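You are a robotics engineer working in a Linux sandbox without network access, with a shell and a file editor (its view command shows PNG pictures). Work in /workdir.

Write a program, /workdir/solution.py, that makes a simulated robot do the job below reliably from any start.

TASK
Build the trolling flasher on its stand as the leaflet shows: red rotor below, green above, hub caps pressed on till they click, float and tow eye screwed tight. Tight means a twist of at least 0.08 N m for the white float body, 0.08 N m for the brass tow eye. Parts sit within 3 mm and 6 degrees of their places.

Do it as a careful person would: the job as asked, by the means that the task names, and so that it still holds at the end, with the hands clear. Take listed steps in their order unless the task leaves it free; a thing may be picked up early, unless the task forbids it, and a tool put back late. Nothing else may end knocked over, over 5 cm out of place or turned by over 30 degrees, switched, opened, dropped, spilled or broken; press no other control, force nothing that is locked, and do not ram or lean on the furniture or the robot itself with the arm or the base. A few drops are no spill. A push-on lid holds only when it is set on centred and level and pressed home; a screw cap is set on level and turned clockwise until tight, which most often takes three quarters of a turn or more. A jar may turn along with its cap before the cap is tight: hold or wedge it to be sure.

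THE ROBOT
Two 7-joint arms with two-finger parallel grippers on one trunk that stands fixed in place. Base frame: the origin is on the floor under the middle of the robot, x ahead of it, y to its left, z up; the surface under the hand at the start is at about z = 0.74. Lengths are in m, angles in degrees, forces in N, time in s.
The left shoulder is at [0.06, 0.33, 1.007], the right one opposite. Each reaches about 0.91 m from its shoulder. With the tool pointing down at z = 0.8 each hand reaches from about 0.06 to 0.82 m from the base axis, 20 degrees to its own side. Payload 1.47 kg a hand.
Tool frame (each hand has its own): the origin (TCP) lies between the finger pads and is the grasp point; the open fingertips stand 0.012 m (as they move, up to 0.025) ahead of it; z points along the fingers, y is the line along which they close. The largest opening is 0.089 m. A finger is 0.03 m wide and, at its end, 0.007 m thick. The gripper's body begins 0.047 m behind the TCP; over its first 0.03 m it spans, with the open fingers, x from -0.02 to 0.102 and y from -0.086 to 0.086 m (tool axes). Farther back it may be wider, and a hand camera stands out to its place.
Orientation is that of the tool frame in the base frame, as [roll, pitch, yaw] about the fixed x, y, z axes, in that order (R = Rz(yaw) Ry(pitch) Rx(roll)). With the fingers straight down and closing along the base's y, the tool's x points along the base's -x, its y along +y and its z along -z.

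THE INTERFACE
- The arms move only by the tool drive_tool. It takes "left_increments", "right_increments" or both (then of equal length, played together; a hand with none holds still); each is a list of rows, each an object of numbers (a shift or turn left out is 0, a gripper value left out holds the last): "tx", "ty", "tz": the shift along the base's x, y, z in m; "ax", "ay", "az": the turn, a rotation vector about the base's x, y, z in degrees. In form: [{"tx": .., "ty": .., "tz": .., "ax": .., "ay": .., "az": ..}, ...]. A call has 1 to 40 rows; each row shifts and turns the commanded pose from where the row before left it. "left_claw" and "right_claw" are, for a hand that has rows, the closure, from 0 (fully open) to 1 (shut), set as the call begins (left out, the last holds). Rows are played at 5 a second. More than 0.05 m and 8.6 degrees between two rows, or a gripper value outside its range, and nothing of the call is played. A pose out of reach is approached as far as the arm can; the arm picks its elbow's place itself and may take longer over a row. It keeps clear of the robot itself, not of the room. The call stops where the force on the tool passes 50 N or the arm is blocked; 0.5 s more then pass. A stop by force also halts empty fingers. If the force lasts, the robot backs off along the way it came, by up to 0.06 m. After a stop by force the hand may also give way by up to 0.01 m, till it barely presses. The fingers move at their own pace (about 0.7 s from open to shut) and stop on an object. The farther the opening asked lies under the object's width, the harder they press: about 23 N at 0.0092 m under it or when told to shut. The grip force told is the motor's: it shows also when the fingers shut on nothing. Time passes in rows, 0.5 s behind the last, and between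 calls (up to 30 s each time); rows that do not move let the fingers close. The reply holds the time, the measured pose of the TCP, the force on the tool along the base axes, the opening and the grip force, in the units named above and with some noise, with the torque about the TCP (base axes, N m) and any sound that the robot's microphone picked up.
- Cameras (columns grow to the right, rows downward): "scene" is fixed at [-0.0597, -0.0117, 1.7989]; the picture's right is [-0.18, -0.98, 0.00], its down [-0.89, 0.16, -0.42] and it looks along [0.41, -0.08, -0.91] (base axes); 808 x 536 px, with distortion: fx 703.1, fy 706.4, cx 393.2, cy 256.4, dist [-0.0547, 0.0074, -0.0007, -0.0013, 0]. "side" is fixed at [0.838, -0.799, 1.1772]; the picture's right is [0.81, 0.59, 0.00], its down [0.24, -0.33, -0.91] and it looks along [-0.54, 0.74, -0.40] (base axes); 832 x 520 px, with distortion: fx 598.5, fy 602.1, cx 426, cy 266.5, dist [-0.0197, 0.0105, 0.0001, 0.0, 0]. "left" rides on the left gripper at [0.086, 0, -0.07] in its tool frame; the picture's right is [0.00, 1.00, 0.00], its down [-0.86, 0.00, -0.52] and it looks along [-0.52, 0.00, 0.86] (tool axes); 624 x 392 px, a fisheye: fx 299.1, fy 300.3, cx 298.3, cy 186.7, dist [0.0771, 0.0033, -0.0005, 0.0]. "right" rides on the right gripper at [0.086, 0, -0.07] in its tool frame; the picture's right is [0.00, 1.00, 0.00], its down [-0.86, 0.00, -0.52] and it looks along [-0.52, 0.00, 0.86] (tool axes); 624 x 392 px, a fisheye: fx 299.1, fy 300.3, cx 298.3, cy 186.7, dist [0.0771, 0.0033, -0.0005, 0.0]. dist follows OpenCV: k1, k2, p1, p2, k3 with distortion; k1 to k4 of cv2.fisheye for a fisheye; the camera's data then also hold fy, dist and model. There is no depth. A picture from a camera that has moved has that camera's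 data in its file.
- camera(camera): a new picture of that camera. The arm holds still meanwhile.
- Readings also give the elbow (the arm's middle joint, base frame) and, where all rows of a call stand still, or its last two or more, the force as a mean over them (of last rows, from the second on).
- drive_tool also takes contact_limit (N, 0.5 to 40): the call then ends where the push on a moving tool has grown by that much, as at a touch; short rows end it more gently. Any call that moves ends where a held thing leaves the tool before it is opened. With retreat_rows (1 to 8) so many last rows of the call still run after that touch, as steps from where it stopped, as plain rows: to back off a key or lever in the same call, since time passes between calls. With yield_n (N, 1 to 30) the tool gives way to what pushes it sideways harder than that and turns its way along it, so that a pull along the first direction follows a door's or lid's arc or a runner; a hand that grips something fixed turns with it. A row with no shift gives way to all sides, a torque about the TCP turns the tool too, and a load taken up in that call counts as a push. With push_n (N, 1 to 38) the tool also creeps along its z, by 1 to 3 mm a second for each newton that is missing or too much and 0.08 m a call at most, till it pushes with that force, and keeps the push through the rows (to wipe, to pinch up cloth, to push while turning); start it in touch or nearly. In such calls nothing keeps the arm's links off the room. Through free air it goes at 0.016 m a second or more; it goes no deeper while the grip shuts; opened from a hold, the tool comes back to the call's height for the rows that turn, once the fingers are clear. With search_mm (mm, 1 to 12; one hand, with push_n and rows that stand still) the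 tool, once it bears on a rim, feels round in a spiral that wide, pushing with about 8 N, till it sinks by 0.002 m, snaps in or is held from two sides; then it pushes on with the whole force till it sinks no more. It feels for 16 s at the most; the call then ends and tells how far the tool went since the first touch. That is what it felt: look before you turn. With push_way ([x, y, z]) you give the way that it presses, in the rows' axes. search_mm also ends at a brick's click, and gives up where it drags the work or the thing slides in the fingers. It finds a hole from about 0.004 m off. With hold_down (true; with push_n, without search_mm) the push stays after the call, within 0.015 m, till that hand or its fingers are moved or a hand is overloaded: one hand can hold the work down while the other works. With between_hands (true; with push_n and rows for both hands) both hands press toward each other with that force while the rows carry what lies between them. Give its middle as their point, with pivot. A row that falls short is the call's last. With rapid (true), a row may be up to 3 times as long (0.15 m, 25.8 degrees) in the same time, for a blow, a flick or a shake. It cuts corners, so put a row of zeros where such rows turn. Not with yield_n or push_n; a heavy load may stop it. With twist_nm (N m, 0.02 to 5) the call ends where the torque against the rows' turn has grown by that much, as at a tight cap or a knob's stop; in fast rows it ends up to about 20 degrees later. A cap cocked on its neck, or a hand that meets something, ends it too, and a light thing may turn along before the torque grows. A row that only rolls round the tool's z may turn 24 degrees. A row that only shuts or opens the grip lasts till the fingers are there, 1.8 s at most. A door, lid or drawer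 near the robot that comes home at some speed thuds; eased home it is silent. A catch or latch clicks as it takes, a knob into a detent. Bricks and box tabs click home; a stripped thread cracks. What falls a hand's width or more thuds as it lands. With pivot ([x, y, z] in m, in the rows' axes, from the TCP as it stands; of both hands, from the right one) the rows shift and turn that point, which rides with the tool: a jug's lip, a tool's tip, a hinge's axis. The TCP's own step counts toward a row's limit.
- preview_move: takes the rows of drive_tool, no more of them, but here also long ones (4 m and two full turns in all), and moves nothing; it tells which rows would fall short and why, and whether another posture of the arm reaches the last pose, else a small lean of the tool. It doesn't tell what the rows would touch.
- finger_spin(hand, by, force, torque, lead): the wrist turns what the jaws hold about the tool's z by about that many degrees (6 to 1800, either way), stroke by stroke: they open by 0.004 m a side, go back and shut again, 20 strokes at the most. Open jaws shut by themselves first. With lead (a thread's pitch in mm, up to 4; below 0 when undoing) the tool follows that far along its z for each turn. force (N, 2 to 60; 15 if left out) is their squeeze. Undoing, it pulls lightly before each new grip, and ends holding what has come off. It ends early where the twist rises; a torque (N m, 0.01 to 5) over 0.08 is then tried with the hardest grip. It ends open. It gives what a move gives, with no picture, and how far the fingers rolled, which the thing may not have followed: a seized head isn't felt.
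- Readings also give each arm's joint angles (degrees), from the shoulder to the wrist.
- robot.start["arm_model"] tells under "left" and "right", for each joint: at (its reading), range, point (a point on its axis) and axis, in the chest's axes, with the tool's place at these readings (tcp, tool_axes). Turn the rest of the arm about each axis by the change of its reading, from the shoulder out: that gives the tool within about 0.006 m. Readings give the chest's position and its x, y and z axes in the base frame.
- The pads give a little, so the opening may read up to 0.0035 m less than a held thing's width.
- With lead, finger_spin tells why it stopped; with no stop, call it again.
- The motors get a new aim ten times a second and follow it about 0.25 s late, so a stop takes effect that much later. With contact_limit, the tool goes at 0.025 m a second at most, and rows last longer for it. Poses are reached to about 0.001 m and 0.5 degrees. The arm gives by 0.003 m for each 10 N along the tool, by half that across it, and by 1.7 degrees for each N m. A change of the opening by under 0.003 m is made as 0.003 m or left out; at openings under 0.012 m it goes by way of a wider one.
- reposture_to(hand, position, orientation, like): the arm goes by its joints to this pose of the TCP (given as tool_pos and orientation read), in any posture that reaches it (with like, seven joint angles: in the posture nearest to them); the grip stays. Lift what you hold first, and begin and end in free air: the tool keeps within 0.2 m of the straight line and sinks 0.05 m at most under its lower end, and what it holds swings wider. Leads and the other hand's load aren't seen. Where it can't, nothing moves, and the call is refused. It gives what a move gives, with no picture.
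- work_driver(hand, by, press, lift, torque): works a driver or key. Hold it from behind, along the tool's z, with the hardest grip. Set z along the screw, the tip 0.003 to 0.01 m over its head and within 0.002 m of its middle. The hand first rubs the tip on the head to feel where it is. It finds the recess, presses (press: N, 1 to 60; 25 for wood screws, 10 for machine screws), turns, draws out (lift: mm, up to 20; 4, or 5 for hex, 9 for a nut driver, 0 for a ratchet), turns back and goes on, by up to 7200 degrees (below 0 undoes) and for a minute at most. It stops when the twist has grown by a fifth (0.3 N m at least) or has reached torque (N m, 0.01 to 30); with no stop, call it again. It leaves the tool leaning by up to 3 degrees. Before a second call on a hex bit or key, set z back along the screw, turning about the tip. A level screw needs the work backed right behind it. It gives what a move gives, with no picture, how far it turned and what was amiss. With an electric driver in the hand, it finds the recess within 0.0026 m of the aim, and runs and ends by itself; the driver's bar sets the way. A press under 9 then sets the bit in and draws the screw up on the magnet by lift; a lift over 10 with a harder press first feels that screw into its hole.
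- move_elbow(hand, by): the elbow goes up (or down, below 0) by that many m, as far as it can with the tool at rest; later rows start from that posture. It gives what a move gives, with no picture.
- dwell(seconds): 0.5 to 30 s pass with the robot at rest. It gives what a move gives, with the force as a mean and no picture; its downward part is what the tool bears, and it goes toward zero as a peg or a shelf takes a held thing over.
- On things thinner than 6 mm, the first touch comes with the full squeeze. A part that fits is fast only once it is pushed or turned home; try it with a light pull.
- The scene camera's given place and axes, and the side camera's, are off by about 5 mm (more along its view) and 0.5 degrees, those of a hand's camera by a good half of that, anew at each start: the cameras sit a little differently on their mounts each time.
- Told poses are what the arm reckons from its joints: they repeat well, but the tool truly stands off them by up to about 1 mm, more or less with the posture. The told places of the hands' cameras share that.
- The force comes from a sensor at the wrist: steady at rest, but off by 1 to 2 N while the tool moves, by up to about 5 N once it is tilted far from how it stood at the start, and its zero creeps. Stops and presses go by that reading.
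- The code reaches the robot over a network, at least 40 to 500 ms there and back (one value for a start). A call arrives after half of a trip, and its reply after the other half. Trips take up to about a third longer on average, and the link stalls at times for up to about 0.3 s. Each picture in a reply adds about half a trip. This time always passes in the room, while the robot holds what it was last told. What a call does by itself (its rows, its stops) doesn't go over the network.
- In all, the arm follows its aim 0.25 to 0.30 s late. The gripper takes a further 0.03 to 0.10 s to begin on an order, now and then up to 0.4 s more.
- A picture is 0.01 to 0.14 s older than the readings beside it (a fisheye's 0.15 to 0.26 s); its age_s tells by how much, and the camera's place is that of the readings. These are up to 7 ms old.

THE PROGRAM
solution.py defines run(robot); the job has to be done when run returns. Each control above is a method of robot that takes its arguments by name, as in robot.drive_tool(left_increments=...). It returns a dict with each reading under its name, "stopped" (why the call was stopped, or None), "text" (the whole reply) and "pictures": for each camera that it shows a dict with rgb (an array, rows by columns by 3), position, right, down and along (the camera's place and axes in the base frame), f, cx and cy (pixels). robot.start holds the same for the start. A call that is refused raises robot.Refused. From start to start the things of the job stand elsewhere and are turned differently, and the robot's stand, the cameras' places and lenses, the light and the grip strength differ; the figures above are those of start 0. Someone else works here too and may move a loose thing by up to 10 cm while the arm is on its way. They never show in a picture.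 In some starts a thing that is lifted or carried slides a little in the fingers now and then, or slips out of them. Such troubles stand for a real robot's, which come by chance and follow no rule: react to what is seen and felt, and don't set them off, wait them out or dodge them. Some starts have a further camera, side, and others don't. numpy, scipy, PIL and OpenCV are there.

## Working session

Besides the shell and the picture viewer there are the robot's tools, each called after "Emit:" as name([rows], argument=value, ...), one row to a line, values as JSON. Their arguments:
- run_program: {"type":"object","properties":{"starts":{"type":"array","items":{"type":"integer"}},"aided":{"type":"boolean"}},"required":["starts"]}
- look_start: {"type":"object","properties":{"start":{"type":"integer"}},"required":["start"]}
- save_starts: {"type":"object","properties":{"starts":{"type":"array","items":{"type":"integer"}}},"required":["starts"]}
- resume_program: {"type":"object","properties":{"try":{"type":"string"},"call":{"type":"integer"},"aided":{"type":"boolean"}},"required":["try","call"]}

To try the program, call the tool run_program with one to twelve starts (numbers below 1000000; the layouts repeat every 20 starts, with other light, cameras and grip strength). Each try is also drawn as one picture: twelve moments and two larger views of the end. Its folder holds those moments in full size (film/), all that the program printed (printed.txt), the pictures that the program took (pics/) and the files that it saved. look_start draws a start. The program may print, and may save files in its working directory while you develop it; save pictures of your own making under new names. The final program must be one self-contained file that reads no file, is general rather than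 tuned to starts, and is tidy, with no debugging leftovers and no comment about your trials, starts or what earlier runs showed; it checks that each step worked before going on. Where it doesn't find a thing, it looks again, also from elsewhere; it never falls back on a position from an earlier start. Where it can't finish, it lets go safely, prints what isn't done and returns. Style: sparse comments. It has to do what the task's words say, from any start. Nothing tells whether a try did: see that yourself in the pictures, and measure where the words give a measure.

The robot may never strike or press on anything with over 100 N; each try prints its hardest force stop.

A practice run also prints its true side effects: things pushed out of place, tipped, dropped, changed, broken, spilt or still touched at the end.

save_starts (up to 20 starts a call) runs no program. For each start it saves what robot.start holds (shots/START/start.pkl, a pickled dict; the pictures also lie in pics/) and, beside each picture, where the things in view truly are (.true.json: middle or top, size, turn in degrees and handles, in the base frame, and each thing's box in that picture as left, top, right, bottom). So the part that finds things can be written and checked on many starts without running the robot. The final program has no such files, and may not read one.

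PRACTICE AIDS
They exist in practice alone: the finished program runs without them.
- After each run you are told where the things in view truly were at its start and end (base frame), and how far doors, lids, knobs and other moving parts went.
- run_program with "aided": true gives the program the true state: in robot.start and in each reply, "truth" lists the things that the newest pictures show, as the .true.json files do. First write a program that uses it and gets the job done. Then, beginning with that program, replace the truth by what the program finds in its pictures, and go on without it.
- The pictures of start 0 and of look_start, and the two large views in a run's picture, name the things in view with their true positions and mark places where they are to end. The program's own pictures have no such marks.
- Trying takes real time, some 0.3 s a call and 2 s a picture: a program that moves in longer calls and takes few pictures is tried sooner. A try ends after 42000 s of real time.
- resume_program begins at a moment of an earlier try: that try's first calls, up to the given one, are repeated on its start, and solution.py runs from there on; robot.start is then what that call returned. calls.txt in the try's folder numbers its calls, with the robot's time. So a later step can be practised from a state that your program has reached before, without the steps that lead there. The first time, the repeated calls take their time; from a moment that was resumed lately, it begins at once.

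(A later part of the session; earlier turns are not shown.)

```bash
cd /workdir; cat dev/mock.py
```

```text
import sys; sys.path.insert(0,'/workdir/dev')
from util import *
import sol, copy, os
RGB={RED:(150,35,30),GREEN:(35,110,55),PINK:(190,70,105),GOLD:(160,125,35),ORANGE:(200,110,50),PALE:(185,178,168),GREY:(48,46,44),WOOD:(170,135,92),MAT:(80,94,79)}
class Refused(Exception): pass
class Mock:
    Refused=Refused
    def __init__(s,n,seed=0):
        s.start=pickle.load(open(f'/workdir/shots/{n}/start.pkl','rb')); s.room,s.things=load_state(f'/workdir/tmp/world{n}.pkl')
        keep=[]
        for k in KINDS.values(): keep+=sorted([t for t in s.things if t.kind is k],key=lambda t:-t.merit)[:sum(a==k.name for a,_ in STEPS)]
        s.things=keep
        s.chain={h:x.chain for h,x in Rig(s).hands.items()}; s.rng=np.random.default_rng(seed)
        s.q={h:np.array(s.start[h+'_joint angles']) for h in HANDS}; s.T={h:toolpose(s.start,h) for h in HANDS}
        s.o={h:88.9 for h in HANDS}; s.held={h:None for h in HANDS}; s.t=0; s.n=0; s.pics=0; s.rays={}; s.turns={}; s.F={h:np.zeros(3) for h in HANDS}; s.M={h:np.zeros(3) for h in HANDS}; s.aim=float(os.environ.get('AIM',0)); s.err={}; s.on={}; s.slip=float(os.environ.get('SLIP',0)); s.slide=float(os.environ.get('SLIDE',0)); s.mover=float(os.environ.get('MOVE',0))
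    def reply(s,stopped=None,**k):
        s.n+=1; sol._state['n']=s.n; sol._state['time']=s.t
        r={'stopped':stopped,'text':'','time':s.t}
        for h in HANDS:
            r.update({h+'_tool_pos':s.T[h][:3,3].copy(),h+'_orientation':Rotation.from_matrix(s.T[h][:3,:3]).as_euler('xyz',degrees=True),h+'_joint angles':s.q[h].copy(),
                      h+'_opening':s.o[h]*MM,h+'_wrist_force':s.F[h]+s.rng.normal(size=3)*0.2,h+'_moment':s.M[h]+s.rng.normal(size=3)*0.012,h+'_grasp_force':0})
        return {**r,**k}
    def put(s,h,T):
        old,s.T[h]=s.T[h],T; s.F[h]=np.zeros(3); s.M[h]=np.zeros(3)
        if not s.held[h]: return
        t,G=s.held[h]
        if id(t) not in s.turns: t.T=T@G; return
        a=-turn_of(T@inv(old))[2]; tq=0.015+0.003*max(0,s.turns[id(t)]+a-1400)
        if s.o[h]<7 and t.kind.sort=='float' and tq>0.035: a,tq=0,0.035
        s.turns[id(t)]+=a; t.T=turned(t.T,turn(Z*-a),t.T[:3,3]); t.T[2,3]=TABLE+dict(STEPS)[t.kind.name]*MM+3.6*MM*max(0,1-s.turns[id(t)]/1400)
        d=(T@G)[:3,3]-t.T[:3,3]; s.F[h]=Z*np.clip(-d[2]*3000,-1.6,20); s.M[h]=Z*tq*(s.turns[id(t)]>1400 or a>0)
        if norm(d)>0.008: print('  DRAG',s.n,h,d.round(3))
        if tq>0.22: print('  STRIP',s.n,tq)
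    def audit(s,h,what):
        held=[x[0] for x in s.held.values() if x]; o=OTHER[h]
        sp=Space(s.room,bodies_of(t for t in s.things if t not in held))
        st=Stance(s.chain[h],s.T[h],s.q[h],s.o[h]); so=Stance(s.chain[o],s.T[o],s.q[o],s.o[o])
        c=min(sp.of_bodies(st.bodies,0.005),apart(st.bodies,so.bodies,0.005),Space(s.room,[],[so]).of_arms(st,0.005)+0.01)
        if c<-0.8*MM: print('  HIT',s.n,h,what,round(c/MM,1))
    def floor(s,h):
        t=s.held[h][0]
        if t.kind.sort=='bead' and t.T[2,2]<-0.9: t.T=twins(t.kind,t.T)[-1]; s.held[h]=(t,inv(s.T[h])@t.T)
        low=apply(t.T,t.shape.vertices)[:,2].min()
        if norm((t.T[:3,3]-s.room.stand[:3,3])[:2])<0.025 and t.T[2,2]>0.98:
            hs=[z for n,z in STEPS if n==t.kind.name and not (t.kind.sort=='bead' and any(x is not t and x.kind is t.kind and abs(x.T[2,3]+0.006*x.T[2,2]-0.006-TABLE-z*MM)<0.003 and norm((x.T-s.room.stand)[:2,3])<0.01 for x in s.things))]
            off=(t.T-s.room.stand)[:2,3]; off=(off if t.kind.sort!='vane' else min(((t.T-S@pose(None,[HOLE_RADIUS,0,0]))[:2,3] for x in s.things if x.kind.sort=='hub' for S in twins(x.kind,x.T)),key=norm))+s.err.setdefault(id(t),s.rng.normal(size=2)*s.aim*MM); z=t.T[2,3]-TABLE
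            top={'keel':32,'vane':min(hs)+10}.get(t.kind.sort,103 if min(hs)<100 else 207.7)*MM
            if z<top-0.0015: s.err[id(t)]=s.err[id(t)]*0; s.on[id(t)]=True
            elif z>top+0.003: s.on[id(t)]=False
            if norm(off)>1.4*MM and not s.on.get(id(t)): return z-top
            return z-(min(hs)+3.6*(t.kind.sort in('float','eye')))*MM
        return s.room.support(apply(t.T,t.shape.vertices)).min()
    def drive_tool(s,**k):
        h=next(h for h in HANDS if h+'_increments' in k); rows=k[h+'_increments']; assert 1<=len(rows)<=40; stopped=None; m0=s.M[h][2]; late=0
        if h+'_claw' in k:
            o=88.9*(1-k[h+'_claw']); s.t+=0.6
            if s.held[h] and o>s.o[h]+1:
                if not s.held[OTHER[h]] and id(s.held[h][0]) not in s.turns:
                    t=s.held[h][0]; f=s.floor(h); t.T=shifted(t.T,-Z*f)
                s.held[h]=None; s.put(h,s.T[h])
            if o<s.o[h] and not s.held[h]:
                for t in s.things:
                    p=apply(inv(s.T[h])@t.T,t.shape.cloud)/MM; tip=finger_tip(o); p=p[(abs(p[:,0])<14.7)&(p[:,2]<tip-1.2)&(p[:,2]>tip-40)&(abs(p[:,1])<s.o[h]/2)]
                    if len(p)>2 and np.ptp(p[:,1])>o:
                        o=np.ptp(p[:,1])+0.1
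                        if not s.held[OTHER[h]] and id(t) not in s.turns: t.T=shifted(t.T,-s.T[h][:3,1]*(p[:,1].max()+p[:,1].min())/2*MM)
                        s.held[h]=(t,inv(s.T[h])@t.T); break
            if not(s.held[h] and o<s.o[h]-20 and False): s.o[h]=o
        for r in rows:
            d=np.array([r.get(a,0) for a in('tx','ty','tz','ax','ay','az')],float); assert norm(d[:3])<=0.05 and (norm(d[3:])<=8.6*(1+2*bool(k.get('rapid'))) or norm(d[3:])<=24 and abs(unit(d[3:])@s.T[h][:3,2])>0.999),d
            T=pose(turn(d[3:])@s.T[h][:3,:3],s.T[h][:3,3]+d[:3]); q,c=s.chain[h].descend(s.q[h][None],T[None]); s.t+=0.2
            if gap(s.chain[h].forward(q)[0][0],T)[0]>0.006: print('  REACH',s.n,h); break
            s.q[h]=q[0]; s.put(h,T); s.audit(h,'rows')
            if s.held[h] and 'contact_limit' in k and d[2]<0 and s.floor(h)<0:
                t=s.held[h][0]; s.put(h,shifted(T,-Z*s.floor(h))); stopped="touch row's line"
                if t.kind.sort in SCREWED and norm((t.T-s.room.stand)[:2,3])<0.004 and t.T[2,3]-TABLE<dict(STEPS)[t.kind.name]*MM+0.004: s.turns[id(t)]=0
                break
            if 'twist_nm' in k and s.M[h][2]-m0>k['twist_nm']:
                late+=1
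                if late>2: stopped="twist row's line"; break
            if norm(d[:3])>0.005 and s.trouble(h): stopped='the held thing left the tool'; break
        s.t+=0.6; return s.reply(stopped,**({'heard':'snap'} if stopped and k.get('contact_limit',0)>25 else {}))
    def scatter(s,t,xy):
        ups=[*t.kind.ups,*({'vane':[unit([-0.2,0.28,0.94]),unit([-0.1,0.95,0.28])],'float':[unit([0.99,0,-0.14])]}.get(t.kind.sort,[]))]; up=ups[s.rng.integers(len(ups))]
        sp=Space(s.room,bodies_of(x for x in s.things if x is not t))
        for r in np.arange(0,0.3,0.002):
            p=np.r_[xy+s.rng.normal(size=2)*r,TABLE]
            for z in (0,0.012):
                R=turn(Z*s.rng.uniform(0,360))@swing(up,Z); T=pose(R,p+Z*(z-((t.shape.vertices-t.shape.middle)@up).min())-R@t.shape.middle); P=apply(T,t.shape.cloud)
                if sp.of_points(P).min()>-0.2*MM and s.room.allows(P).all() and s.room.support(apply(T,t.shape.middle)[None]*[1,1,0]+[0,0,TABLE+z+0.001])[0]<0.002 and p[0]>0.25:
                    t.T=T; t.lie='free'; print('  scatter',s.n,t.kind.name,t.core.round(3),round(angle(T[:3,2],Z))); return
    def trouble(s,h):
        if s.rng.random()<s.mover:
            free=[t for t in s.things if norm((t.T-s.room.stand)[:2,3])>0.03 and all(not x or x[0] is not t for x in s.held.values())]
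            if free:
                t=min(free,key=lambda t:norm(t.core-s.T[h][:3,3])); s.scatter(t,t.core[:2]+s.rng.normal(size=2)*0.04)
        if not s.held[h] or s.held[OTHER[h]]: return False
        t,G=s.held[h]
        if s.floor(h)<0.015 or norm((t.T-s.room.stand)[:2,3])<0.006: return False
        if s.rng.random()<s.slide:
            G=shifted(turned(G,turn(Y*s.rng.normal()*10),Z*0.018),np.array([s.rng.normal()*2,0,abs(s.rng.normal())*2])*MM); s.held[h]=(t,G); s.put(h,s.T[h]); print('  slide',s.n,t.kind.name)
        if s.rng.random()<s.slip:
            s.held[h]=None; s.o[h]=0; s.scatter(t,t.core[:2]); return True
    def reposture_to(s,hand,position,orientation,like):
        a,b=s.q[hand],np.array(like); s.t+=1.1+abs(a-b).max()/55
        for f in np.linspace(0,1,12)[1:-1]:
            s.q[hand]=a+f*(b-a); s.put(hand,s.chain[hand].forward(s.q[hand][None])[0][0]); s.audit(hand,'swing')
        s.q[hand]=b; s.put(hand,pose(Rotation.from_euler('xyz',orientation,degrees=True).as_matrix(),np.array(position)+s.rng.normal(size=3)*0.0003)); return s.reply('the held thing left the tool' if s.trouble(hand) else None)
    def finger_spin(s,hand,**k):
        if s.held[hand]:
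            s.put(hand,shifted(s.T[hand],-Z*(s.floor(hand)+0.004))); s.held[hand]=None; s.o[hand]+=8
        s.t+=10; return s.reply('tight')
    def dwell(s,seconds): s.t+=seconds; return s.reply()
    def camera(s,camera):
        p=dict(s.start['pictures'][camera]); s.pics+=1; s.t+=0.25
        if camera in HANDS:
            C=s.T[camera]@MOUNT; p.update(position=C[:3,3],right=C[:3,0],down=C[:3,1],along=C[:3,2])
        v=View(p); W,H=v.size
        if camera not in s.rays: s.rays[camera]=(v.rays(np.dstack(np.meshgrid(np.arange(W),np.arange(H))))@v.T[:3,:3]).astype(np.float32)
        rays=s.rays[camera]@v.T[:3,:3].T.astype(np.float32); depth=np.where(rays[...,2]<-0.01,(TABLE-v.eye[2])/np.minimum(rays[...,2],-0.01),9); im=np.zeros((H,W,3),np.float32)+RGB[MAT]
        P=v.eye+rays*depth[...,None]; im[(s.room.heights[Ground.cells(P)]>TABLE)|(depth>2)]=(170,160,150)
        for shape,T in s.room.fixtures+bodies_of(s.things)+[b for h in HANDS for b in gripper(s.T[h],s.o[h])[:2 if h==camera else 3]]:
            eye=apply(inv(T),v.eye); ends=np.r_[shape.starts,len(shape.planes)]
            for k,(V,c) in enumerate(shape.solids):
                V=apply(T,V)
                if ((V-v.eye)@v.T[:3,2]).min()<0.02: continue
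                uv=v.project(np.vstack([V,(V+np.roll(V,1,0))/2,(V+np.roll(V,2,0))/2])); lo=np.maximum(uv.min(0)-6,0).astype(int); hi=np.minimum(uv.max(0)+7,v.size).astype(int)
                if (hi<=lo).any(): continue
                box_=np.s_[lo[1]:hi[1],lo[0]:hi[0]]; r=rays[box_]@T[:3,:3].astype(np.float32); pl=shape.planes[ends[k]:ends[k+1]].astype(np.float32)
                sl=r@pl[:,:3].T; t=-(pl[:,:3]@eye.astype(np.float32)+pl[:,3])/np.where(sl==0,1e-9,sl); e=np.where(sl<0,t,0); i=e.argmax(-1); e=e.max(-1); hit=(e<np.where(sl<0,9,t).min(-1))&(e<depth[box_])&(e>0)
                n=pl[i[hit],:3]; col=np.array(RGB[c])*(0.75+0.3*(n@T[:3,:3].T)@unit([0.4,0.25,0.9]))[:,None]
                pt=eye+r[hit]*e[hit][:,None]
                for loop,side in shape.rims:
                    L=loop*MM; ins=(abs((pt-L[0])@side)<1e-4)&(np.cross(np.roll(L,1,0)-L,pt[:,None]-L)@side*np.sign(np.cross(L[-1]-L[0],L.mean(0)-L[0])@side)>0).all(1); col[ins]*=0.4
                im[box_][hit]=col; depth[box_][hit]=e[hit]
        p['rgb']=(cv2.GaussianBlur(im,(0,0),0.6)+s.rng.normal(size=im.shape)*1.5).clip(0,255).astype(np.uint8); s.n+=1
        return {'pictures':{camera:p},'stopped':None}
if __name__=='__main__':
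    import os,shutil
    for n in map(int,sys.argv[1:]):
        d=f'/workdir/tmp/mock{n}'; shutil.rmtree(d,ignore_errors=True); os.makedirs(d); os.chdir(d); sol._state['file']='notes.txt'
        if not os.environ.get('SHOW'): sol.show=lambda *a,**k:None
        m=Mock(n,int(os.environ.get('SEED',0))); job=Job(m); t0=time.process_time()
        if not os.environ.get('SURVEY'):
            def survey():
                job.room=job.tower.room=job.room or copy.deepcopy(m.room,{id(x):x for x in(TRAY,KEEL_TRAY)}); job.surveys+=1; job.surveyed=True
                job.loose=[Thing(t.kind,t.T.copy(),t.lie,t.merit) for t in m.things if norm((t.T-m.room.stand)[:2,3])>0.025]
            job.survey=survey
            for h in job.hands: T=perch(0.42,0.38*h.side,0.97); h.reposture(T,h.chain.posture(T))
        print('start',n,end=' ')
        job.build(); print('  sim',round(m.t),'calls',m.n,'pics',m.pics,'twists',[round(0.015+0.003*(a-1400),2) for a in m.turns.values()],'cpu',round(time.process_time()-t0))
        sys.stdout.flush(); os.system('grep -h SETBACK notes.txt | head -12')
```

```bash
cd /workdir; cat tmp/all_trouble.txt | grep -E -A8 "^(== )?(2|3|8|10|13|16) " | cut -c1-260 | head -60; head -c 1500 tmp/all_trouble.txt
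```

```text
start 0   slide 81 red vane
  slide 114 red vane
  scatter 146 green vane [ 0.47  -0.253  0.767] 74
  scatter 320 green vane [ 0.293 -0.429  0.767] 74
  scatter 347 green vane [ 0.457 -0.26   0.767] 74
  slide 362 green vane
The flasher is built.
  sim 954 calls 608 pics 143 twists [np.float64(0.15), np.float64(0.15)] cpu 105
[345 t534 c57] SETBACK Lost the green vane is not where it was
[348 t537 c59] SETBACK Lost the green vane is not where it was
start 1   HIT 66 left rows -2.1
  HIT 66 left rows -4.2
  HIT 67 left rows -2.8
  scatter 317 green hub [ 0.362 -0.252  0.769] 180
  slide 342 green hub
  scatter 415 green vane [ 0.365 -0.102  0.767] 74
  slide 441 green vane
The flasher is built.
  sim 1046 calls 671 pics 148 twists [np.float64(0.14), np.float64(0.15)] cpu 131
[320 t486 c46] SETBACK Lost the green hub has been moved
[416 t622 c86] SETBACK Lost the green vane slipped out of the fingers
[573 t843 c115] SETBACK Setback the eye had to be moved into the open
start 2   slide 84 red vane
  scatter 99 red vane [0.54  0.31  0.772] 20
  slide 118 red vane
  slide 169 red vane
  scatter 180 green vane [ 0.523 -0.31   0.767] 20
Not done: red vane, red cap, float, bead, green hub, green vane, green vane, green vane, green vane, green cap, bead, eye (there is no red vane to be had)
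  sim 249 calls 181 pics 56 twists [] cpu 31
[100 t136 c20] SETBACK Lost the red vane has been moved
[128 t176 c24] SETBACK Lost the red vane is not in its place
[177 t243 c32] SETBACK Lost there i
```

```bash
cd /workdir; awk '/^\[(11[0-9]|12[0-9]|13[0-9]) /' tmp/tr_notes2.txt | cut -c1-190 | head -40; echo; awk '/^start (3|8|10|13|16) /{p=1} /^Not done|^The flasher/{p=0} p' tmp/all_trouble.txt | cut -c1-100
```

```text
[110 t149 c22] shut 12.11 of 12 [ 0.12 -0.32 0.26] 0
[111 t150 c22] ======== step 4 red vane ['left']
[111 t150 c22] making way for left
[116 t162 c23] sight [0.12 0.07 0.02] [-0.24 0.39 -0.26] apart [-0.01 -0.05 -0.03] 0.99 0.86
[116 t162 c23] grip left [-0.22 0.03 -0.36] [ 0.22 0.22 -0.07] judge 0.99 0.81 opening 12.11
[119 t164 c23] before descent [-0.56 -0.46 14.16] entry 10.0 lean 20.55 -0.37
[120 t166 c23] down [-0.56 -0.46 -1.84] [0.13 0. 0.03]
[122 t169 c23] on tower red vane [-1.56 0.38 -0.52] [-2.09 1.16 1.09] 0.54 0.21
[122 t169 c24] making way for right
[128 t176 c24] sight [ 0.06 0.21 -0.13] [-0.28 0.5 0.03] apart [ 0.04 -0.19 0.14] 1.0 0.89
[128 t176 c24] on tower red vane [ 0.03 2.51 -4.33] [ 1.01 -0.45 -1.57] 0.69 0.14
[128 t176 c24] SETBACK Lost the red vane is not in its place
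[128 t176 c24] ======== step 4 red vane []
[131 t180 c25] sight [ 0.12 -0.13 -0.01] [-0.25 0.53 -0.01] apart [-0.03 0.24 -0.16] 0.99 0.89
[131 t180 c25] on tower red vane [ 0.61 -0.93 -2.97] [ 2.2 -1.6 0.89] 0.71 0.14
[136 t186 c27] examined red vane seated 1121.27 moved [ 0.03 -0.03 -0.01] tilt 0.79 0.75 0.99 0.83
[136 t186 c27] plan 2.84 left width 12 q 1.05 lean 40.66 set model
[138 t189 c27] last look [ 0.13 0.01 -0.02] 0.05 1.0 0.9

start 3   scatter 68 red vane [0.396 0.278 0.772] 20
  scatter 166 red vane [0.434 0.045 0.772] 20
  scatter 238 float [ 0.343 -0.099  0.768] 98
  slide 420 green vane
  HIT 447 right rows -3.6
  HIT 462 right rows -2.5
  slide 496 green vane
  scatter 520 green vane [ 0.263 -0.212  0.767] 20
start 8   scatter 92 red vane [0.573 0.243 0.771] 74
  slide 104 red vane
  slide 141 red vane
  slide 177 red vane
  slide 312 bead
  slide 412 green vane
  slide 468 green vane
  scatter 490 green vane [ 0.481 -0.161  0.767] 20
  scatter 551 eye [ 0.36  -0.035  0.745] 103
start 10   slide 79 red vane
  scatter 195 green vane [ 0.379 -0.306  0.767] 74
  slide 353 green vane
  HIT 361 right rows -2.1
  slide 383 green vane
  scatter 429 eye [ 0.383 -0.259  0.757] 103
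  scatter 451 green vane [0.326 0.049 0.767] 20
start 13   scatter 81 red vane [ 0.476 -0.037  0.771] 74
  scatter 133 red vane [0.418 0.019 0.771] 74
  scatter 158 red vane [ 0.485 -0.015  0.772] 20
  slide 208 red vane
  HIT 208 left rows -1.0
  scatter 208 red vane [0.476 0.026 0.772] 20
  scatter 236 red cap [0.384 0.34  0.76 ] 180
  slide 254 red vane
start 16   scatter 68 green vane [ 0.554 -0.083  0.767] 74
  scatter 128 red cap [0.418 0.328 0.76 ] 180
  scatter 142 green vane [ 0.577 -0.097  0.767] 74
  slide 160 red vane
  scatter 383 green vane [ 0.469 -0.343  0.767] 74
  slide 404 green vane
  slide 415 green vane
```

```bash
cd /workdir; grep -n "=====" tmp/tr_notes8.txt | tail -30 | head -22 | cut -c1-100;  awk '/^\[(58[0-9]|59[0-9]|60[0-9]) /' tmp/tr_notes8.txt | cut -c1-190 | head -14; echo; awk '/^\[(45[0-9]|46[0-9]|47[0-9]) /' tmp/tr_notes10.txt | cut -c1-190 | head -14;  echo; awk '/^\[(26[0-9]|27[0-9]) /' tmp/tr_notes13.txt | cut -c1-190 | head -14; echo; awk '/^\[(46[0-9]|47[0-9]) /' tmp/tr_notes16.txt | cut -c1-190 | head -8
```

```text
184:[329 t519 c54] ======== step 9 bead []
192:[344 t537 c59] ======== step 9 bead ['left']
217:[370 t572 c61] ======== step 10 green hub []
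223:[382 t586 c64] ======== step 10 green hub ['right']
232:[396 t609 c66] ======== step 11 green vane []
238:[410 t626 c69] ======== step 11 green vane ['right']
243:[414 t634 c70] ======== step 11 green vane ['right']
246:[421 t645 c71] ======== step 11 green vane []
252:[432 t659 c75] ======== step 11 green vane ['right']
260:[442 t674 c77] ======== step 12 green vane []
266:[457 t693 c79] ======== step 12 green vane ['right']
271:[468 t713 c80] ======== step 12 green vane ['left']
279:[479 t731 c82] ======== step 13 green vane []
286:[491 t743 c86] ======== step 13 green vane []
295:[507 t764 c89] ======== step 13 green vane ['right']
302:[517 t780 c91] ======== step 14 green vane []
311:[535 t805 c94] ======== step 14 green vane []
317:[548 t822 c99] ======== step 14 green vane ['right']
324:[560 t844 c100] ======== step 14 green vane ['left']
331:[571 t860 c102] ======== step 15 green cap []
337:[584 t875 c105] ======== step 15 green cap ['right']
351:[600 t898 c107] ======== step 16 bead []
[582 t873 c105] at grasp [-0.02 -0. -0.41] [ 0.16 -0.16 -0.41] gape 4.5
[583 t874 c105] shut 17.49 of 17.4 [-0.38 0.28 0.07] 0
[584 t875 c105] ======== step 15 green cap ['right']
[590 t886 c106] sight [0.16 0.48 0.51] [-0.22 0.44 -0.12] apart [ 0.37 -0.63 -0.4 ] 0.98 0.77
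[590 t886 c106] grip right [ 0.44 -0.05 -0.28] [-0.3 0.14 -0. ] judge 0.99 0.73 opening 17.49
[593 t887 c106] before descent [-0.05 -0.22 34.57] entry 30.5 lean 0.82 0.0
[594 t889 c106] stopped right touch row's line [ 0.14 -0.12 0.25] [ 0.02 -0. 0.01]
[594 t889 c106] down [-0.05 -0.21 30.22] [ 0.14 -0.12 0.25]
[596 t894 c106] stopped right touch row's line [ 0.19 -0.03 0.02] [-0. -0.01 -0. ]
[596 t894 c106] down [ 0.68 0.33 -0.28] [ 0.19 -0.03 0.02]
[597 t894 c106] stopped right touch row's line [0.13 0.03 0.02] [ 0. 0.01 -0.01]
[597 t894 c106] pressed 22 [448.55 83.72 945.76]
[598 t895 c106] heard snap
[598 t895 c106] stopped right touch row's line [-0.12 -0. 0.26] [ 0. -0.01 0. ]

[452 t663 c87] stopped right the held thing left the tool [ 0.22 -0.35 0.02] [ 0.01 0. -0.01]
[452 t663 c87] SETBACK Lost the green vane slipped out of the fingers
[452 t663 c87] ======== step 14 green vane []
[452 t663 c87] making way for left
[457 t672 c88] sight [0.19 0.52 0.18] [-0.39 0.18 -0.15] apart [-0.14 -0.09 -0.18] 0.97 0.69
[457 t672 c88] on tower green vane [5.22 0.09 7.87] [-0.95 -1.89 -1.91] 0.4 0.12
[463 t680 c90] examined green vane free 0 moved [0.13 0.17 0.25] tilt 20.11 20.02 0.66 0.8
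[463 t680 c90] SETBACK Lost the green vane is not where it was
[463 t680 c90] ======== step 14 green vane []
[468 t686 c91] sight [-0.08 -0.03 0.03] [-0.43 0.23 -0.03] apart [0.04 0.16 0.07] 0.97 0.69
[468 t686 c91] on tower green vane [-3.64 -3.03 0.11] [-1.27 1.95 0.77] 0.43 0.13
[474 t694 c94] examined green vane free 0 moved [0.15 0.17 0.26] tilt 20.11 19.95 0.66 0.79
[474 t694 c94] SETBACK Lost the green vane is not where it was
[474 t694 c94] ======== step 14 green vane []

[260 t377 c61] stopped left touch row's line [-0.22 -0.01 -0.05] [ 0.01 -0.02 -0.01]
[260 t377 c61] down [-0.42 -0.18 0.74] [-0.22 -0.01 -0.05]
[262 t380 c61] on tower red vane [-0.19 -0.46 0.1 ] [ 0.21 -1.06 0.51] 0.99 0.84
[262 t380 c61] ======== step 6 red vane []
[269 t388 c63] examined red vane free 264.78 moved [-0.89 -2.92 -5.69] tilt 141.52 43.05 0.91 0.32
[269 t388 c63] no plan
[269 t388 c64] SETBACK Lost there is no red vane to be had
[269 t388 c64] ======== step 6 red vane []
[273 t393 c65] examined red vane free 0 moved [ 0.05 -0.15 0.1 ] tilt 20.11 19.91 0.64 0.76
[273 t393 c65] SETBACK Lost the red vane is not where it was
[273 t393 c65] ======== step 6 red vane []
[276 t397 c69] examined red vane free 121.65 moved [-0.51 -0.56 1.75] tilt 20.11 140.71 0.76 0.3
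[276 t397 c69] no plan
[276 t397 c70] SETBACK Lost there is no red vane to be had

[463 t705 c73] examined green vane free 921.49 moved [ 0. -0.02 0.2 ] tilt 73.82 73.19 0.78 0.87
[463 t705 c74] no plan
[463 t705 c90] SETBACK Lost there is no green vane to be had
[463 t705 c90] ======== step 14 green vane []
[469 t711 c91] examined green vane free 890.91 moved [ 0.28 -0.15 0.52] tilt 73.66 73.14 0.73 0.84
[469 t711 c93] no plan
[469 t711 c110] SETBACK Lost there is no green vane to be had
[469 t711 c110] ======== step 14 green vane []
```

```bash
cd /workdir; cat src/f_find.py
```

```text
# ----------------------------------------------------------- finding parts

TABLE = 0.74


def orientations(axes, spins, period=360, along=Z):
    """Rotations that point `along` all round the sphere, each with several turns about it."""
    k = np.arange(axes)
    tilt, azimuth = np.arccos(1 - 2 * k / (axes - 1)), k * 2.39996
    spin = Rotation.from_rotvec(np.outer(np.arange(spins) * period / spins, Z), degrees=True).as_matrix()
    R = Rotation.from_euler('yz', np.c_[tilt, azimuth]).as_matrix()[:, None] @ spin
    return R.reshape(-1, 3, 3) @ (np.eye(3) if along is Z else swing(along, Z))


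SIGHTS = orientations(120, 1)[:, :, 2]


class Kind:
    """A sort of part.

    `core` (mm) is the middle of its thickest piece, which has the colour `colour` and looks `girth` mm thick.
    It repeats itself every `spin` degrees about its z (0: round) and lies at rest with one of `ups` upward.
    """

    def __init__(self, name, shape, colour, core, girth, turns, spin, ups):
        self.name, self.shape, self.colour = name, shape, colour
        self.sort = name.split()[-1]
        self.core, self.girth, self.turns, self.spin, self.ups = np.array(core) * MM, girth, turns, spin, ups
        probes = []
        for c in set(shape.colours):
            skin = shape.skin[shape.skin[:, 6] == c]
            skin = skin[np.lexsort(np.round(skin[:, [0, 3, 4, 5]].T / [[0.001], [0.7], [0.7], [0.7]]))]
            probes.append(skin[np.unique(np.linspace(0, len(skin) - 1, 56).astype(int))])
            probes[-1][:, 7] *= skin[:, 7].sum() / probes[-1][:, 7].sum() / MM ** 2 * (0.5 if c == PALE else 1)
        probes = np.vstack(probes)
        self.probes, self.probe_colours = probes[:, :3] - self.core, probes[:, 6].astype(int)
        self.probe_areas = np.array([np.maximum(probes[:, 3:6] @ sight, 0) * probes[:, 7]
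                                     * ~shape.hides(sight, probes[:, :3]) for sight in SIGHTS])
        height = {'vane': 11, 'hub': 11.5, 'cap': 1.5}.get(self.sort)
        self.flip = height and pose(turn(X * 180), Z * height * MM)


class Thing:
    def __init__(self, kind, T, lie='free', merit=0.0):
        self.kind, self.shape, self.T, self.lie, self.merit = kind, kind.shape, T, lie, merit

    @property
    def core(self):
        return apply(self.T, self.kind.core)


VANE_TURNS, DISC_TURNS = orientations(260, 12, along=X), orientations(60, 1)
KINDS = {kind.name: kind for kind in [
    Kind('keel', KEEL, GOLD, (0, 0, 16), (4, 20), orientations(150, 8, 180), 180, (Z, X, Y)),
    Kind('bead', BEAD, PINK, (0, 0, 6), (3, 10), DISC_TURNS, 0, (Z, X)),
    Kind('float', FLOAT, PALE, (0, 0, 25), (8, 20), orientations(500, 1), 0, (Z,)),
    Kind('eye', EYE, GOLD, (0, 0, 17), (2.4, 16), orientations(80, 6, 180), 180, (Z, unit([0, 0.97, -0.22]))),
    *[kind for name, colour in (('red', RED), ('green', GREEN)) for kind in (
        Kind(name + ' hub', hub_shape(colour), colour, (0, 0, 7), (7, 34), DISC_TURNS, 90, (Z, -Z)),
        Kind(name + ' cap', cap_shape(colour), colour, (0, 0, 2), (7, 28), DISC_TURNS, 0, (Z, -Z)),
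        Kind(name + ' vane', vane_shape(colour), colour, (1.5, 0, 4), (3, 13), VANE_TURNS, 360, ()))]]}


def judge(shape, T, views, offsets=None):
    """How well the pictures bear a pose out.

    Gives a merit, the shares of its colours and of its edges that are there, and the edges' part of the merit.
    """
    sums = np.full(4, 1e-6)
    for k, view in enumerate(views):
        S = T if offsets is None else shifted(T, offsets[k])
        uv, colours, area = view.cover(shape, S)
        weight = area * np.where(colours == PALE, 0.5, 1)
        sums[:2] += view.agreement(uv, colours) @ weight, weight.sum()
        line = Outline(view, shape, S)
        if len(line.uv) > 3:
            line.measure(2)
            weight = line.weight * shape.spacing * np.where(line.outer | (line.colour == HOLE), 1, 0.5)
            sums[2:] += (line.strength * np.exp(-(line.offset / 0.9) ** 2)) @ weight, weight.sum()
    agree, area, found, length = sums / len(views)
    return agree + 3 * (found - 0.4 * length), (1 + agree / area) / 2, found / length, found - 0.4 * length


def rough_merit(kind, R, core, views, room=None):
    """Colour agreement for many poses at once, given by rotation and place of the core."""
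    points = core[:, None] + kind.probes @ R.transpose(0, 2, 1)
    merit = 0
    for view in views:
        areas = kind.probe_areas[((view.eye - core.mean(0)) @ R @ SIGHTS.T).argmax(1)]
        merit = merit + (view.agreement((view.project(points) + 0.5).astype(int), kind.probe_colours) * areas).sum(1)
    merit = merit / len(views)
    sunk = np.maximum(0, -room.support(points[:, ::2]).min(1) / MM - 2) if room else 0
    return merit - np.abs(merit) * np.minimum(0.04 * sunk, 1)


def guesses(kind, core, views, room, R, count, flat=False):
    """Distinct poses near a place that the colours speak for, starting from the rotations R."""
    rng, found = np.random.default_rng(0), []
    merit = rough_merit(kind, R, np.tile(core, (len(R), 1)), views, room)
    while len(found) < count and merit.max() > -1e9:
        best, place = R[merit.argmax()], core
        alike = R[:, :, 2] @ best[:, 2] > 0.85
        if kind.spin > 90:
            side = R[:, :, 0] @ best[:, 0]
            alike &= (np.abs(side) if kind.spin == 180 else side) > 0.85
        merit[alike] = -np.inf
        for size in (1, 1, 0.7, 0.5, 0.3, 0.2):
            steps = rng.normal(size=(40, 6)) * size * (np.arange(40) > 0)[:, None] * ((0, 0, 1, 1, 1, 0) if flat else 1)
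            tried = Rotation.from_rotvec(steps[:, :3] * 8, degrees=True).as_matrix() @ best
            places = place + steps[:, 3:] * 2.5 * MM
            value = rough_merit(kind, tried, places, views, room)
            best, place = tried[value.argmax()], places[value.argmax()]
        found.append((value.max(), kind, pose(best, place - best @ kind.core), 'flat' if flat else 'free'))
    return found


def candidates(kind, core, views, room):
    """Rough poses of a part near a place: lying anyhow, flat on a support, or in a socket."""
    lowest = ((kind.shape.vertices - kind.core) @ kind.turns[:, 2].T).min(0) + core[2]
    found = guesses(kind, core, views, room, kind.turns[lowest > min(TABLE - 0.015, np.quantile(lowest, 0.8))], 6)
    for up, level in itertools.product(kind.ups, room.LEVELS):
        height = level - ((kind.shape.vertices - kind.core) @ up).min()
        if abs(height - core[2]) < 0.014:
            yaws = [0] if kind.spin <= 90 and abs(up[2]) == 1 else range(0, 360, 12)
            R = np.array([turn(Z * yaw) @ swing(up, Z) for yaw in yaws])
            found += guesses(kind, np.r_[core[:2], height], views, room, R, 1, flat=True)
    seats = [T for T in room.seats(kind) if norm(apply(T, kind.core) - core) < 0.014]
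    return found, [(kind, T, 'seated') for T in seats]


def best_spin(kind, T, views):
    """A hub's turn about its axis: where its four holes are darkest."""
    spins = np.arange(0, 90, 3.0)
    a = np.radians(spins[:, None] + 90 * np.arange(4)).ravel()
    up = (views[0].eye - T[:3, 3]) @ T[:3, 2] > 0
    points = apply(T, np.c_[HOLE_RADIUS * np.cos(a), HOLE_RADIUS * np.sin(a), np.full(len(a), 0.0117 * up)])
    light = 0
    for view in views:
        seen = view.shows(points) & ~kind.shape.hides(apply(inv(T), view.eye), apply(inv(T), points))
        value = np.log(sample(view.signal, view.project(points))[:, 0] + 8)
        if seen.any():
            light = light + np.where(seen, value - value[seen].mean(), 0)
    light = np.broadcast_to(light, len(a)).reshape(-1, 4).sum(1)
    return T @ pose(turn(Z * spins[sum(np.roll(light, k) for k in range(-3, 4)).argmin()]))


SLACKS = {'free': (5, 5, 5, 20, 20, 20), 'flat': (5, 5, 0.3, 0.2, 0.2, 20), 'seated': (3, 3, 0.4, 1.5, 1.5, 4),
          'built': (2, 2, 1, 3, 3, 3)}


def settle(kind, T, lie, views, room):
    """Fits a rough pose closely. A pose that is at rest counts for more, one that floats or sinks in for less."""
    T = refine(kind.shape, T, views, (4, 3, 2), SLACKS[lie], play=0.7)[0]
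    if kind.spin == 90:
        T = best_spin(kind, T, views)
    T, offsets = refine(kind.shape, T, views, (2.5, 2, 2), SLACKS[lie], play=0.7)
    merit, colours, edges, _ = judge(kind.shape, T, views, offsets)
    clear = 0 if lie == 'seated' else room.support(apply(T, kind.shape.cloud)).min() / MM
    merit *= (1 if lie == 'free' else 1.06) - np.clip(0.04 * (abs(clear) - 1.5), 0, 0.15 if clear > 0 else 0.9)
    return Thing(kind, T, lie, merit if colours > 0.7 and edges > 0.3 else 0)


def identify(kinds, core, views, room, known=None, thorough=False):
    """The kind and pose that explain the pictures best near a place."""
    rough, poses = [], [(known.kind, known.T, known.lie)] if known else []
    for kind in kinds:
        found, seated = candidates(kind, core, views, room)
        rough += found
        poses += seated
        for shift in (X, -X, Y, -Y, Z, -Z) if thorough else ():
            rough += candidates(kind, core + 7 * MM * shift, views, room)[0]
    rough.sort(key=lambda r: -r[0])
    rough = [r[1:] for r in rough if r[0] >= rough[0][0] - 0.3 * abs(rough[0][0])]
    poses += [r for r in rough if r[2] == 'free'][:16 if thorough else 4] + [r for r in rough if r[2] == 'flat'][:3]
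    best = max((settle(*p, views, room) for p in poses), key=lambda thing: thing.merit)
    if best.kind.flip is None:
        return best
    return max(best, settle(best.kind, best.T @ best.kind.flip, 'free', views, room), key=lambda thing: thing.merit)


def views_of(point, views, count=5):
    seeing = [v for v in views if v.shows(point[None], 10, 8 * MM)[0]]
    return sorted(seeing, key=lambda v: norm(v.eye - point))[:count]


def patches(colour, views, allowed):
    """Middles and half widths (mm) of the unexplained patches of a colour, widest first."""
    depth = []
    for view in views:
        share = view.share(colour) + (view.share(ORANGE) if colour == PALE else 0)
        mask = cv2.morphologyEx(((share > 0.5) & view.free(colour)).astype(np.uint8), cv2.MORPH_CLOSE, np.ones((3, 3)))
        depth.append(cv2.GaussianBlur(cv2.distanceTransform(mask, cv2.DIST_L2, 5), (0, 0), 1))

    def width(points):
        widths = np.full((len(views), len(points)), np.nan)
        for view, d, row in zip(views, depth, widths):
            far = np.linalg.norm(points - view.eye, axis=1)
            if far.min() < 0.45:
                seen = view.shows(points, 6) & (far < 0.45)
                row[seen] = (sample(d, view.project(points)) * far / view.focal[0] / MM)[seen]
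        count = np.isfinite(widths).sum(0)
        return np.where(count > 1, (np.nansum(np.sqrt(widths), 0) / np.maximum(count, 1)) ** 2, 0)

    found = []
    for view, d in zip(views, depth):
        v, u = np.nonzero((d == cv2.dilate(d, np.ones((15, 15)))) & (d > (6 if colour == PALE else 2)))
        rough = view.on_level(np.c_[u, v], TABLE + 0.015)
        for k in np.flatnonzero(allowed(rough) & (np.linalg.norm(rough - view.eye, axis=1) < 0.42)):
            if any(norm(np.cross(p - view.eye, unit(rough[k] - view.eye))) < (w + 3) * MM for p, w in found):
                continue
            points = view.on_level(np.c_[u, v][k], TABLE + np.arange(3, 60, 3) * MM)
            points = points[width(points).argmax()] + 2 * MM * box(*[range(-2, 3)] * 3)
            widths = width(points)
            if widths.max() > 2.4 and allowed(points[widths.argmax()][None])[0]:
                found.append((points[widths.argmax()], widths.max()))
    return sorted(found, key=lambda f: -f[1])


def find_things(kinds, views, room):
    things = []
    for view in views:
        uv = np.moveaxis(np.indices(view.size[::-1] // 4)[::-1], 0, -1) * 4 + 2
        outside = cv2.resize(1 - room.allows(view.on_level(uv, TABLE)).astype(np.uint16), view.size.tolist(),
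                             interpolation=cv2.INTER_NEAREST)
        view.claimed |= outside << PALE | outside << GOLD
    for colour in (RED, GREEN, PINK, PALE, GOLD):
        tried = []
        while any(kind.colour == colour for kind in kinds):
            before = len(things)
            for core, width in patches(colour, views, room.allows):
                fitting = [k for k in kinds if k.girth[0] < width < k.girth[1]
                           and (k.colour == colour or (k.sort, colour) == ('eye', PALE))]
                near = views_of(core, views)
                taken = any(t.shape.distance(apply(inv(t.T), core[None]))[0] < 2 * MM for t in things)
                if not fitting or len(near) < 2 or taken or any(norm(core - p) < 5 * MM for p in tried):
                    continue
                tried.append(core)
                thing = identify(fitting, core, near, room)
                if thing.merit > 60:
                    things.append(thing)
                    for view in views:
                        view.claim(thing.shape, thing.T)
            if len(things) == before:
                break
    return things
```

```bash
cd /workdir; sed -n 192,216p tmp/tr_notes8.txt | cut -c1-150 | grep -v stopped; cat src/d_view.py
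```

```text
[344 t537 c59] ======== step 9 bead ['left']
[346 t542 c60] sight [ 0.87 -0.27 0.43] [0.15 0.54 2.29] apart [ 0.1 0.2 -0.51] 0.93 0.84
[346 t542 c60] grip left [ 0.71 0.02 -1.53] [-0.02 0.74 -0. ] judge 1.0 0.93 opening 14.88
[349 t543 c60] before descent [-0. 0.74 71.14] entry 67.0 lean 0.49 0.08
[350 t544 c60] down [-0. 0.73 67.06] [ 0.05 0.04 -0.22]
[352 t546 c60] down [ 0.3 -0.13 67.05] [ 0.05 -0. 0.1 ]
[354 t549 c60] down [ 0.53 1.88 67.07] [-0.05 0.08 0.09]
[356 t551 c60] down [-1.4 0.08 67.07] [-0.15 -0.11 -0.15]
[358 t553 c60] down [ 1.73 0.12 67.05] [ 0.15 0.45 -0.1 ]
[360 t555 c60] down [-0.93 2.46 67.08] [0.25 0.01 0.02]
[362 t557 c60] down [-0.48 -1.45 67.05] [ 0.22 -0.1 0.4 ]
[364 t560 c60] down [ 2.03 2. 67.06] [0.04 0.13 0.03]
[366 t562 c60] down [-2.45 1.06 67.08] [ 0.06 -0.09 -0.39]
[368 t569 c61] down [ 1.77 -1.45 0.03] [0.15 0.05 0.1 ]
[370 t572 c61] on tower bead [ 1.25 -1.51 -0.19] [ 0.26 0.68 -14.87] 1.0 0.94

# ------------------------------------------------------------------ vision

LUMA_CHROMA = np.array([[0.3, 0.5, 0.2], [1.0, -1.0, 0.0], [0.35, 0.35, -0.7]], np.float32)


# Colours as lines in the plane of log(red / green) and log(blue / green), with the mat's colour as the reference.
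MAT_TINT = np.array([-0.14, -0.16, 4.58], np.float32)
TINTS = {MAT: [(-0.16, -0.16), (-0.1, -0.16)],
         GREY: [(0.02, -0.02), (0.12, -0.15)],
         WOOD: [(0.18, -0.3), (0.28, -0.43)],
         GREEN: [(-0.27, -0.3), (-1.2, -0.75), (-0.6, -1.2), (-0.2, -0.45)],
         RED: [(0.6, -0.12), (1.6, -0.25), (1.4, -0.7), (0.75, -0.25)],
         PINK: [(0.38, 0.02), (0.8, 0.22), (1.5, 0.55)],
         GOLD: [(0.15, -0.7), (0.2, -1.7), (0.48, -1.5), (0.33, -0.7)],
         ORANGE: [(0.5, -0.5), (0.8, -0.9)]}


def tint_table():
    grid = np.stack(np.meshgrid(*[(np.arange(256) - 128) / 64] * 2, indexing='ij'), -1)
    far = np.full((256, 256, HOLE + 1), 99.0)
    for colour, line in TINTS.items():
        for a, b in itertools.pairwise(np.array(line)):
            s = np.clip((grid - a) @ (b - a) / norm(b - a) ** 2, 0, 1)
            far[..., colour] = np.minimum(far[..., colour], np.linalg.norm(grid - a - s[..., None] * (b - a), axis=2))
    share = np.exp((far.min(2, keepdims=True) - far) / 0.025)
    return (share / share.sum(2, keepdims=True)).astype(np.float32)


TINT_TABLE = tint_table()


def tints(rgb):
    log = np.log(cv2.GaussianBlur(rgb.astype(np.float32), (0, 0), 0.6) + 8)
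    return np.dstack([log[..., 0] - log[..., 1], log[..., 2] - log[..., 1], log[..., 1]])


def colour_cast(images):
    t = np.vstack([tints(rgb)[::4, ::4].reshape(-1, 3) for rgb in images])
    mat = (t[:, 0] < -0.04) & (t[:, 0] > -0.35) & (np.abs(t[:, 1] + 0.16) < 0.15) & (t[:, 2] > 3.8)
    return np.median(t[mat], 0) - MAT_TINT if mat.sum() > 200 else np.zeros(3, np.float32)


def sample(image, uv):
    flat = uv.reshape(-1, 1, 2).astype(np.float32)
    flat = np.pad(flat, ((0, -len(flat) % 64), (0, 0), (0, 0))).reshape(-1, 64, 2)
    out = cv2.remap(image, flat, None, cv2.INTER_LINEAR, borderMode=cv2.BORDER_REPLICATE)
    return out.reshape(-1, *image.shape[2:])[:uv.size // 2].reshape(*uv.shape[:-1], *image.shape[2:])


class View:
    """A picture with the camera's pose. `hands` and `blockers` are (shape, pose) pairs known to stand in it."""

    def __init__(self, picture, cast=0.0):
        axes = np.array([picture['right'], picture['down'], picture['along']], float).T
        self.T = pose(Rotation.from_matrix(axes).as_matrix(), picture['position'])
        self.focal = np.array([picture['f'], picture['fy']], float)
        self.centre = np.array([picture['cx'], picture['cy']], float)
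        self.dist = np.array(picture['dist'], float)
        self.fisheye = picture['model'] == 'fisheye'
        self.rgb = np.asarray(picture['rgb'])
        self.size = np.array(self.rgb.shape[1::-1])
        self.signal = cv2.GaussianBlur(self.rgb.astype(np.float32), (0, 0), 0.5) @ LUMA_CHROMA.T
        self.cast, self.hands, self.blockers, self.trim = cast, [], [], np.zeros(3)
        self.claimed = np.zeros(self.rgb.shape[:2], np.uint16)

    def codes(self):
        t = tints(self.rgb) - self.cast
        t = t * [64, 64, 255 / 0.4] + [128.5, 128.5, -3.6 * 255 / 0.4]
        glare = np.minimum(self.rgb[..., 0] - 222.0, self.rgb[..., 1] - 185.0) * 12
        return np.clip(np.dstack([t, glare]), 0, 255).astype(np.uint8)

    def share(self, colours, at=...):
        """How far pixels belong to the colours. Glare counts as brass."""
        a, b, light, glare = np.moveaxis(self.codes[at], -1, 0)
        pale = np.equal(colours, PALE)
        share = TINT_TABLE[a, b, np.where(pale, GREY, colours)] * np.where(pale, light / np.float32(255), 1)
        return np.maximum(share, np.equal(colours, GOLD) * glare / np.float32(255))

    def free(self, colours, at=...):
        return self.claimed[at] >> colours & 1 == 0

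    @property
    def eye(self):
        return self.T[:3, 3]

    def stretch(self, t):
        k, s = self.dist, t * t
        if self.fisheye:
            return 1 + s * (k[0] + s * (k[1] + s * (k[2] + s * k[3])))
        return 1 + s * (k[0] + s * k[1])

    def project(self, points):
        q = (points - self.eye) @ self.T[:3, :3]
        r = np.hypot(q[..., 0], q[..., 1]) + 1e-12
        t = np.arctan2(r, q[..., 2])
        t = np.minimum(t, 1.6) if self.fisheye else np.tan(np.minimum(t, 1.0))
        return q[..., :2] * (t * self.stretch(t) / r)[..., None] * self.focal + self.centre

    def rays(self, uv):
        xy = (np.asarray(uv, float) - self.centre) / self.focal
        r = np.hypot(xy[..., 0], xy[..., 1]) + 1e-12
        t = r
        for _ in range(10):
            t = r / self.stretch(t)
        t = t if self.fisheye else np.arctan(t)
        return np.concatenate([xy * (np.sin(t) / r)[..., None], np.cos(t)[..., None]], -1) @ self.T[:3, :3].T

    def on_level(self, uv, z):
        ray = self.rays(uv)
        return self.eye + ray * ((z - self.eye[2]) / np.minimum(ray[..., 2], -1e-3))[..., None]

    def shows(self, points, margin=3, sunk=0.8 * MM):
        uv = self.project(points)
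        ok = ((uv > margin) & (uv < self.size - 1 - margin)).all(-1)
        for shape, T in self.hands + self.blockers:
            eye, local = apply(inv(T), self.eye), apply(inv(T), points)
            near = ok & (np.linalg.norm(np.cross(unit(local - eye), shape.middle - eye), axis=1) < shape.radius)
            if near.any():
                ok[near] = ~shape.hides(eye, local[near], -sunk)
        return ok

    def cover(self, shape, T, samples=1500):
        """Pixels that the shape covers, its colour there, and the area (square mm) that each stands for."""
        uv = self.project(apply(T, shape.vertices))
        size = norm(apply(T, shape.middle) - self.eye) / self.focal[0]
        step = max(1, round(shape.radius / size / math.sqrt(samples)))
        low, high = np.maximum(uv.min(0) - 2, 0) // step * step, np.minimum(uv.max(0) + 3, self.size)
        uv = np.mgrid[int(low[0]):max(int(high[0]), int(low[0])):step, int(low[1]):max(int(high[1]), int(low[1])):step]
        uv = uv.reshape(2, -1).T
        rays = self.rays(uv)
        depths = shape.depths(apply(inv(T), self.eye), rays @ T[:3, :3])
        i = np.flatnonzero(np.isfinite(depths.min(1)))
        i = i[self.shows(self.eye + rays[i] * depths[i].min(1)[:, None])]
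        return uv[i], shape.colours[depths[i].argmin(1)], (step * size / MM) ** 2

    def agreement(self, uv, colours):
        u, v = np.clip(uv[..., 0], 0, self.size[0] - 1), np.clip(uv[..., 1], 0, self.size[1] - 1)
        counts = self.free(colours, (v, u)) & (u == uv[..., 0]) & (v == uv[..., 1])
        return counts * (2 * self.share(colours, (v, u)) - 1)

    def claim(self, shape, T):
        """Marks the shape's pixels as explained."""
        for vertices, colour in shape.solids:
            points = apply(T, vertices)
            if ((points - self.eye) @ self.T[:3, 2]).min() > 0.01:
                mask = np.zeros(self.rgb.shape[:2], np.uint8)
                hull = cv2.convexHull(self.project(points).round().astype(np.int32))
                cv2.polylines(cv2.fillConvexPoly(mask, hull, 1), [hull], True, 1, 4)
                for c in {PINK: (PINK, RED), GREY: (GREY, PALE), PALE: (PALE, GOLD), ORANGE: (ORANGE, GOLD)}.get(colour, (colour,)):
                    self.claimed[mask > 0] |= 1 << c


class Outline:
    """The edges of a shape that a view shows, and where the picture has them."""

    def __init__(self, view, shape, T):
        eye = apply(inv(T), view.eye)
        ray = unit(shape.edge - eye)
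        f1, f2 = (ray * shape.n1).sum(1), (ray * shape.n2).sum(1)
        limb = f1 * f2 < 0
        i = np.flatnonzero(limb | (shape.sharp & (np.maximum(f1, f2) < -0.12)))
        i = i[np.abs((ray[i] * shape.along[i]).sum(1)) < 0.95]
        i = i[~shape.hides(eye, shape.edge[i])]
        self.possible = shape.weight[i].sum()
        i = i[view.shows(apply(T, shape.edge[i]))]
        side = unit(np.cross(shape.along[i], ray[i]))
        side *= np.where((side * (shape.n1[i] + shape.n2[i])).sum(1) < 0, -1, 1)[:, None]
        self.view, self.index = view, i
        self.points, self.side = shape.edge[i], side
        self.colour, self.weight = shape.edge_colour[i], shape.weight[i]
        self.outer = limb[i] & ~shape.hides(eye, self.points + side * 0.7 * MM, 1.0)
        self.uv = view.project(apply(T, self.points))
        self.tangent = unit(view.project(apply(T, self.points + shape.along[i] * 0.1 * MM)) - self.uv)
        self.across = self.tangent[:, ::-1] * [1, -1]
        step = ((view.project(apply(T, self.points + side * 0.1 * MM)) - self.uv) * self.across).sum(1)
        self.across *= np.sign(step)[:, None]
        self.scale = np.abs(step) / (0.1 * MM)

    def measure(self, reach):
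        """Sets each point's offset (pixels) to the likeliest edge within reach, and that edge's strength."""
        s = np.arange(-reach - 1.5, reach + 1.6, 0.5)
        line = self.uv[:, None] + self.across[:, None] * s[:, None]
        colours = sum(sample(self.view.signal, line + k * self.tangent[:, None]) for k in (-1, 0, 1)) / 3
        slope = np.linalg.norm(colours[:, 3:] - colours[:, :-3], axis=2) / (0.4 + colours[:, 2:-1, 0] / 200)
        s = (s[3:] + s[:-3])[1:-1] / 2
        before, here, after = slope[:, :-2], slope[:, 1:-1], slope[:, 2:]
        merit = np.where((here >= before) & (here > after), np.sqrt(here), 0) * np.exp(-(s / reach) ** 2)
        k = merit.argmax(1)
        n = np.arange(len(k))
        a, b, c = before[n, k], here[n, k], after[n, k]
        self.offset = s[k] + np.clip(0.25 * (a - c) / np.minimum(a - 2 * b + c, -1e-6), -0.3, 0.3)
        self.strength = np.where(merit[n, k] > 0, np.clip((b - 3) / 15, 0, 1), 0)

    def search(self, reach):
        """Sets the offsets by the one shift of the whole outline that lays it best on edges."""
        s = np.arange(-1.5 * reach - 2, 1.5 * reach + 2.1, 0.5)
        colours = sample(self.view.signal, self.uv[:, None] + self.across[:, None] * s[:, None])
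        slope = np.linalg.norm(colours[:, 3:] - colours[:, :-3], axis=2) / (0.4 + colours[:, 2:-1, 0] / 200)
        shifts = np.mgrid[-reach:reach + 1, -reach:reach + 1].reshape(2, -1).T
        offsets = shifts @ self.across.T
        found = np.clip((slope - 3) / 15, 0, 1)[np.arange(len(slope)), ((offsets - s[0] - 0.5) * 2).astype(int)]
        merit = found @ (self.weight * np.where(self.outer | (self.colour == HOLE), 1, 0.5))
        best = (merit * (1 - 0.1 * (shifts ** 2).sum(1) / reach ** 2)).argmax()
        self.offset, self.strength = offsets[best], found[best]
```

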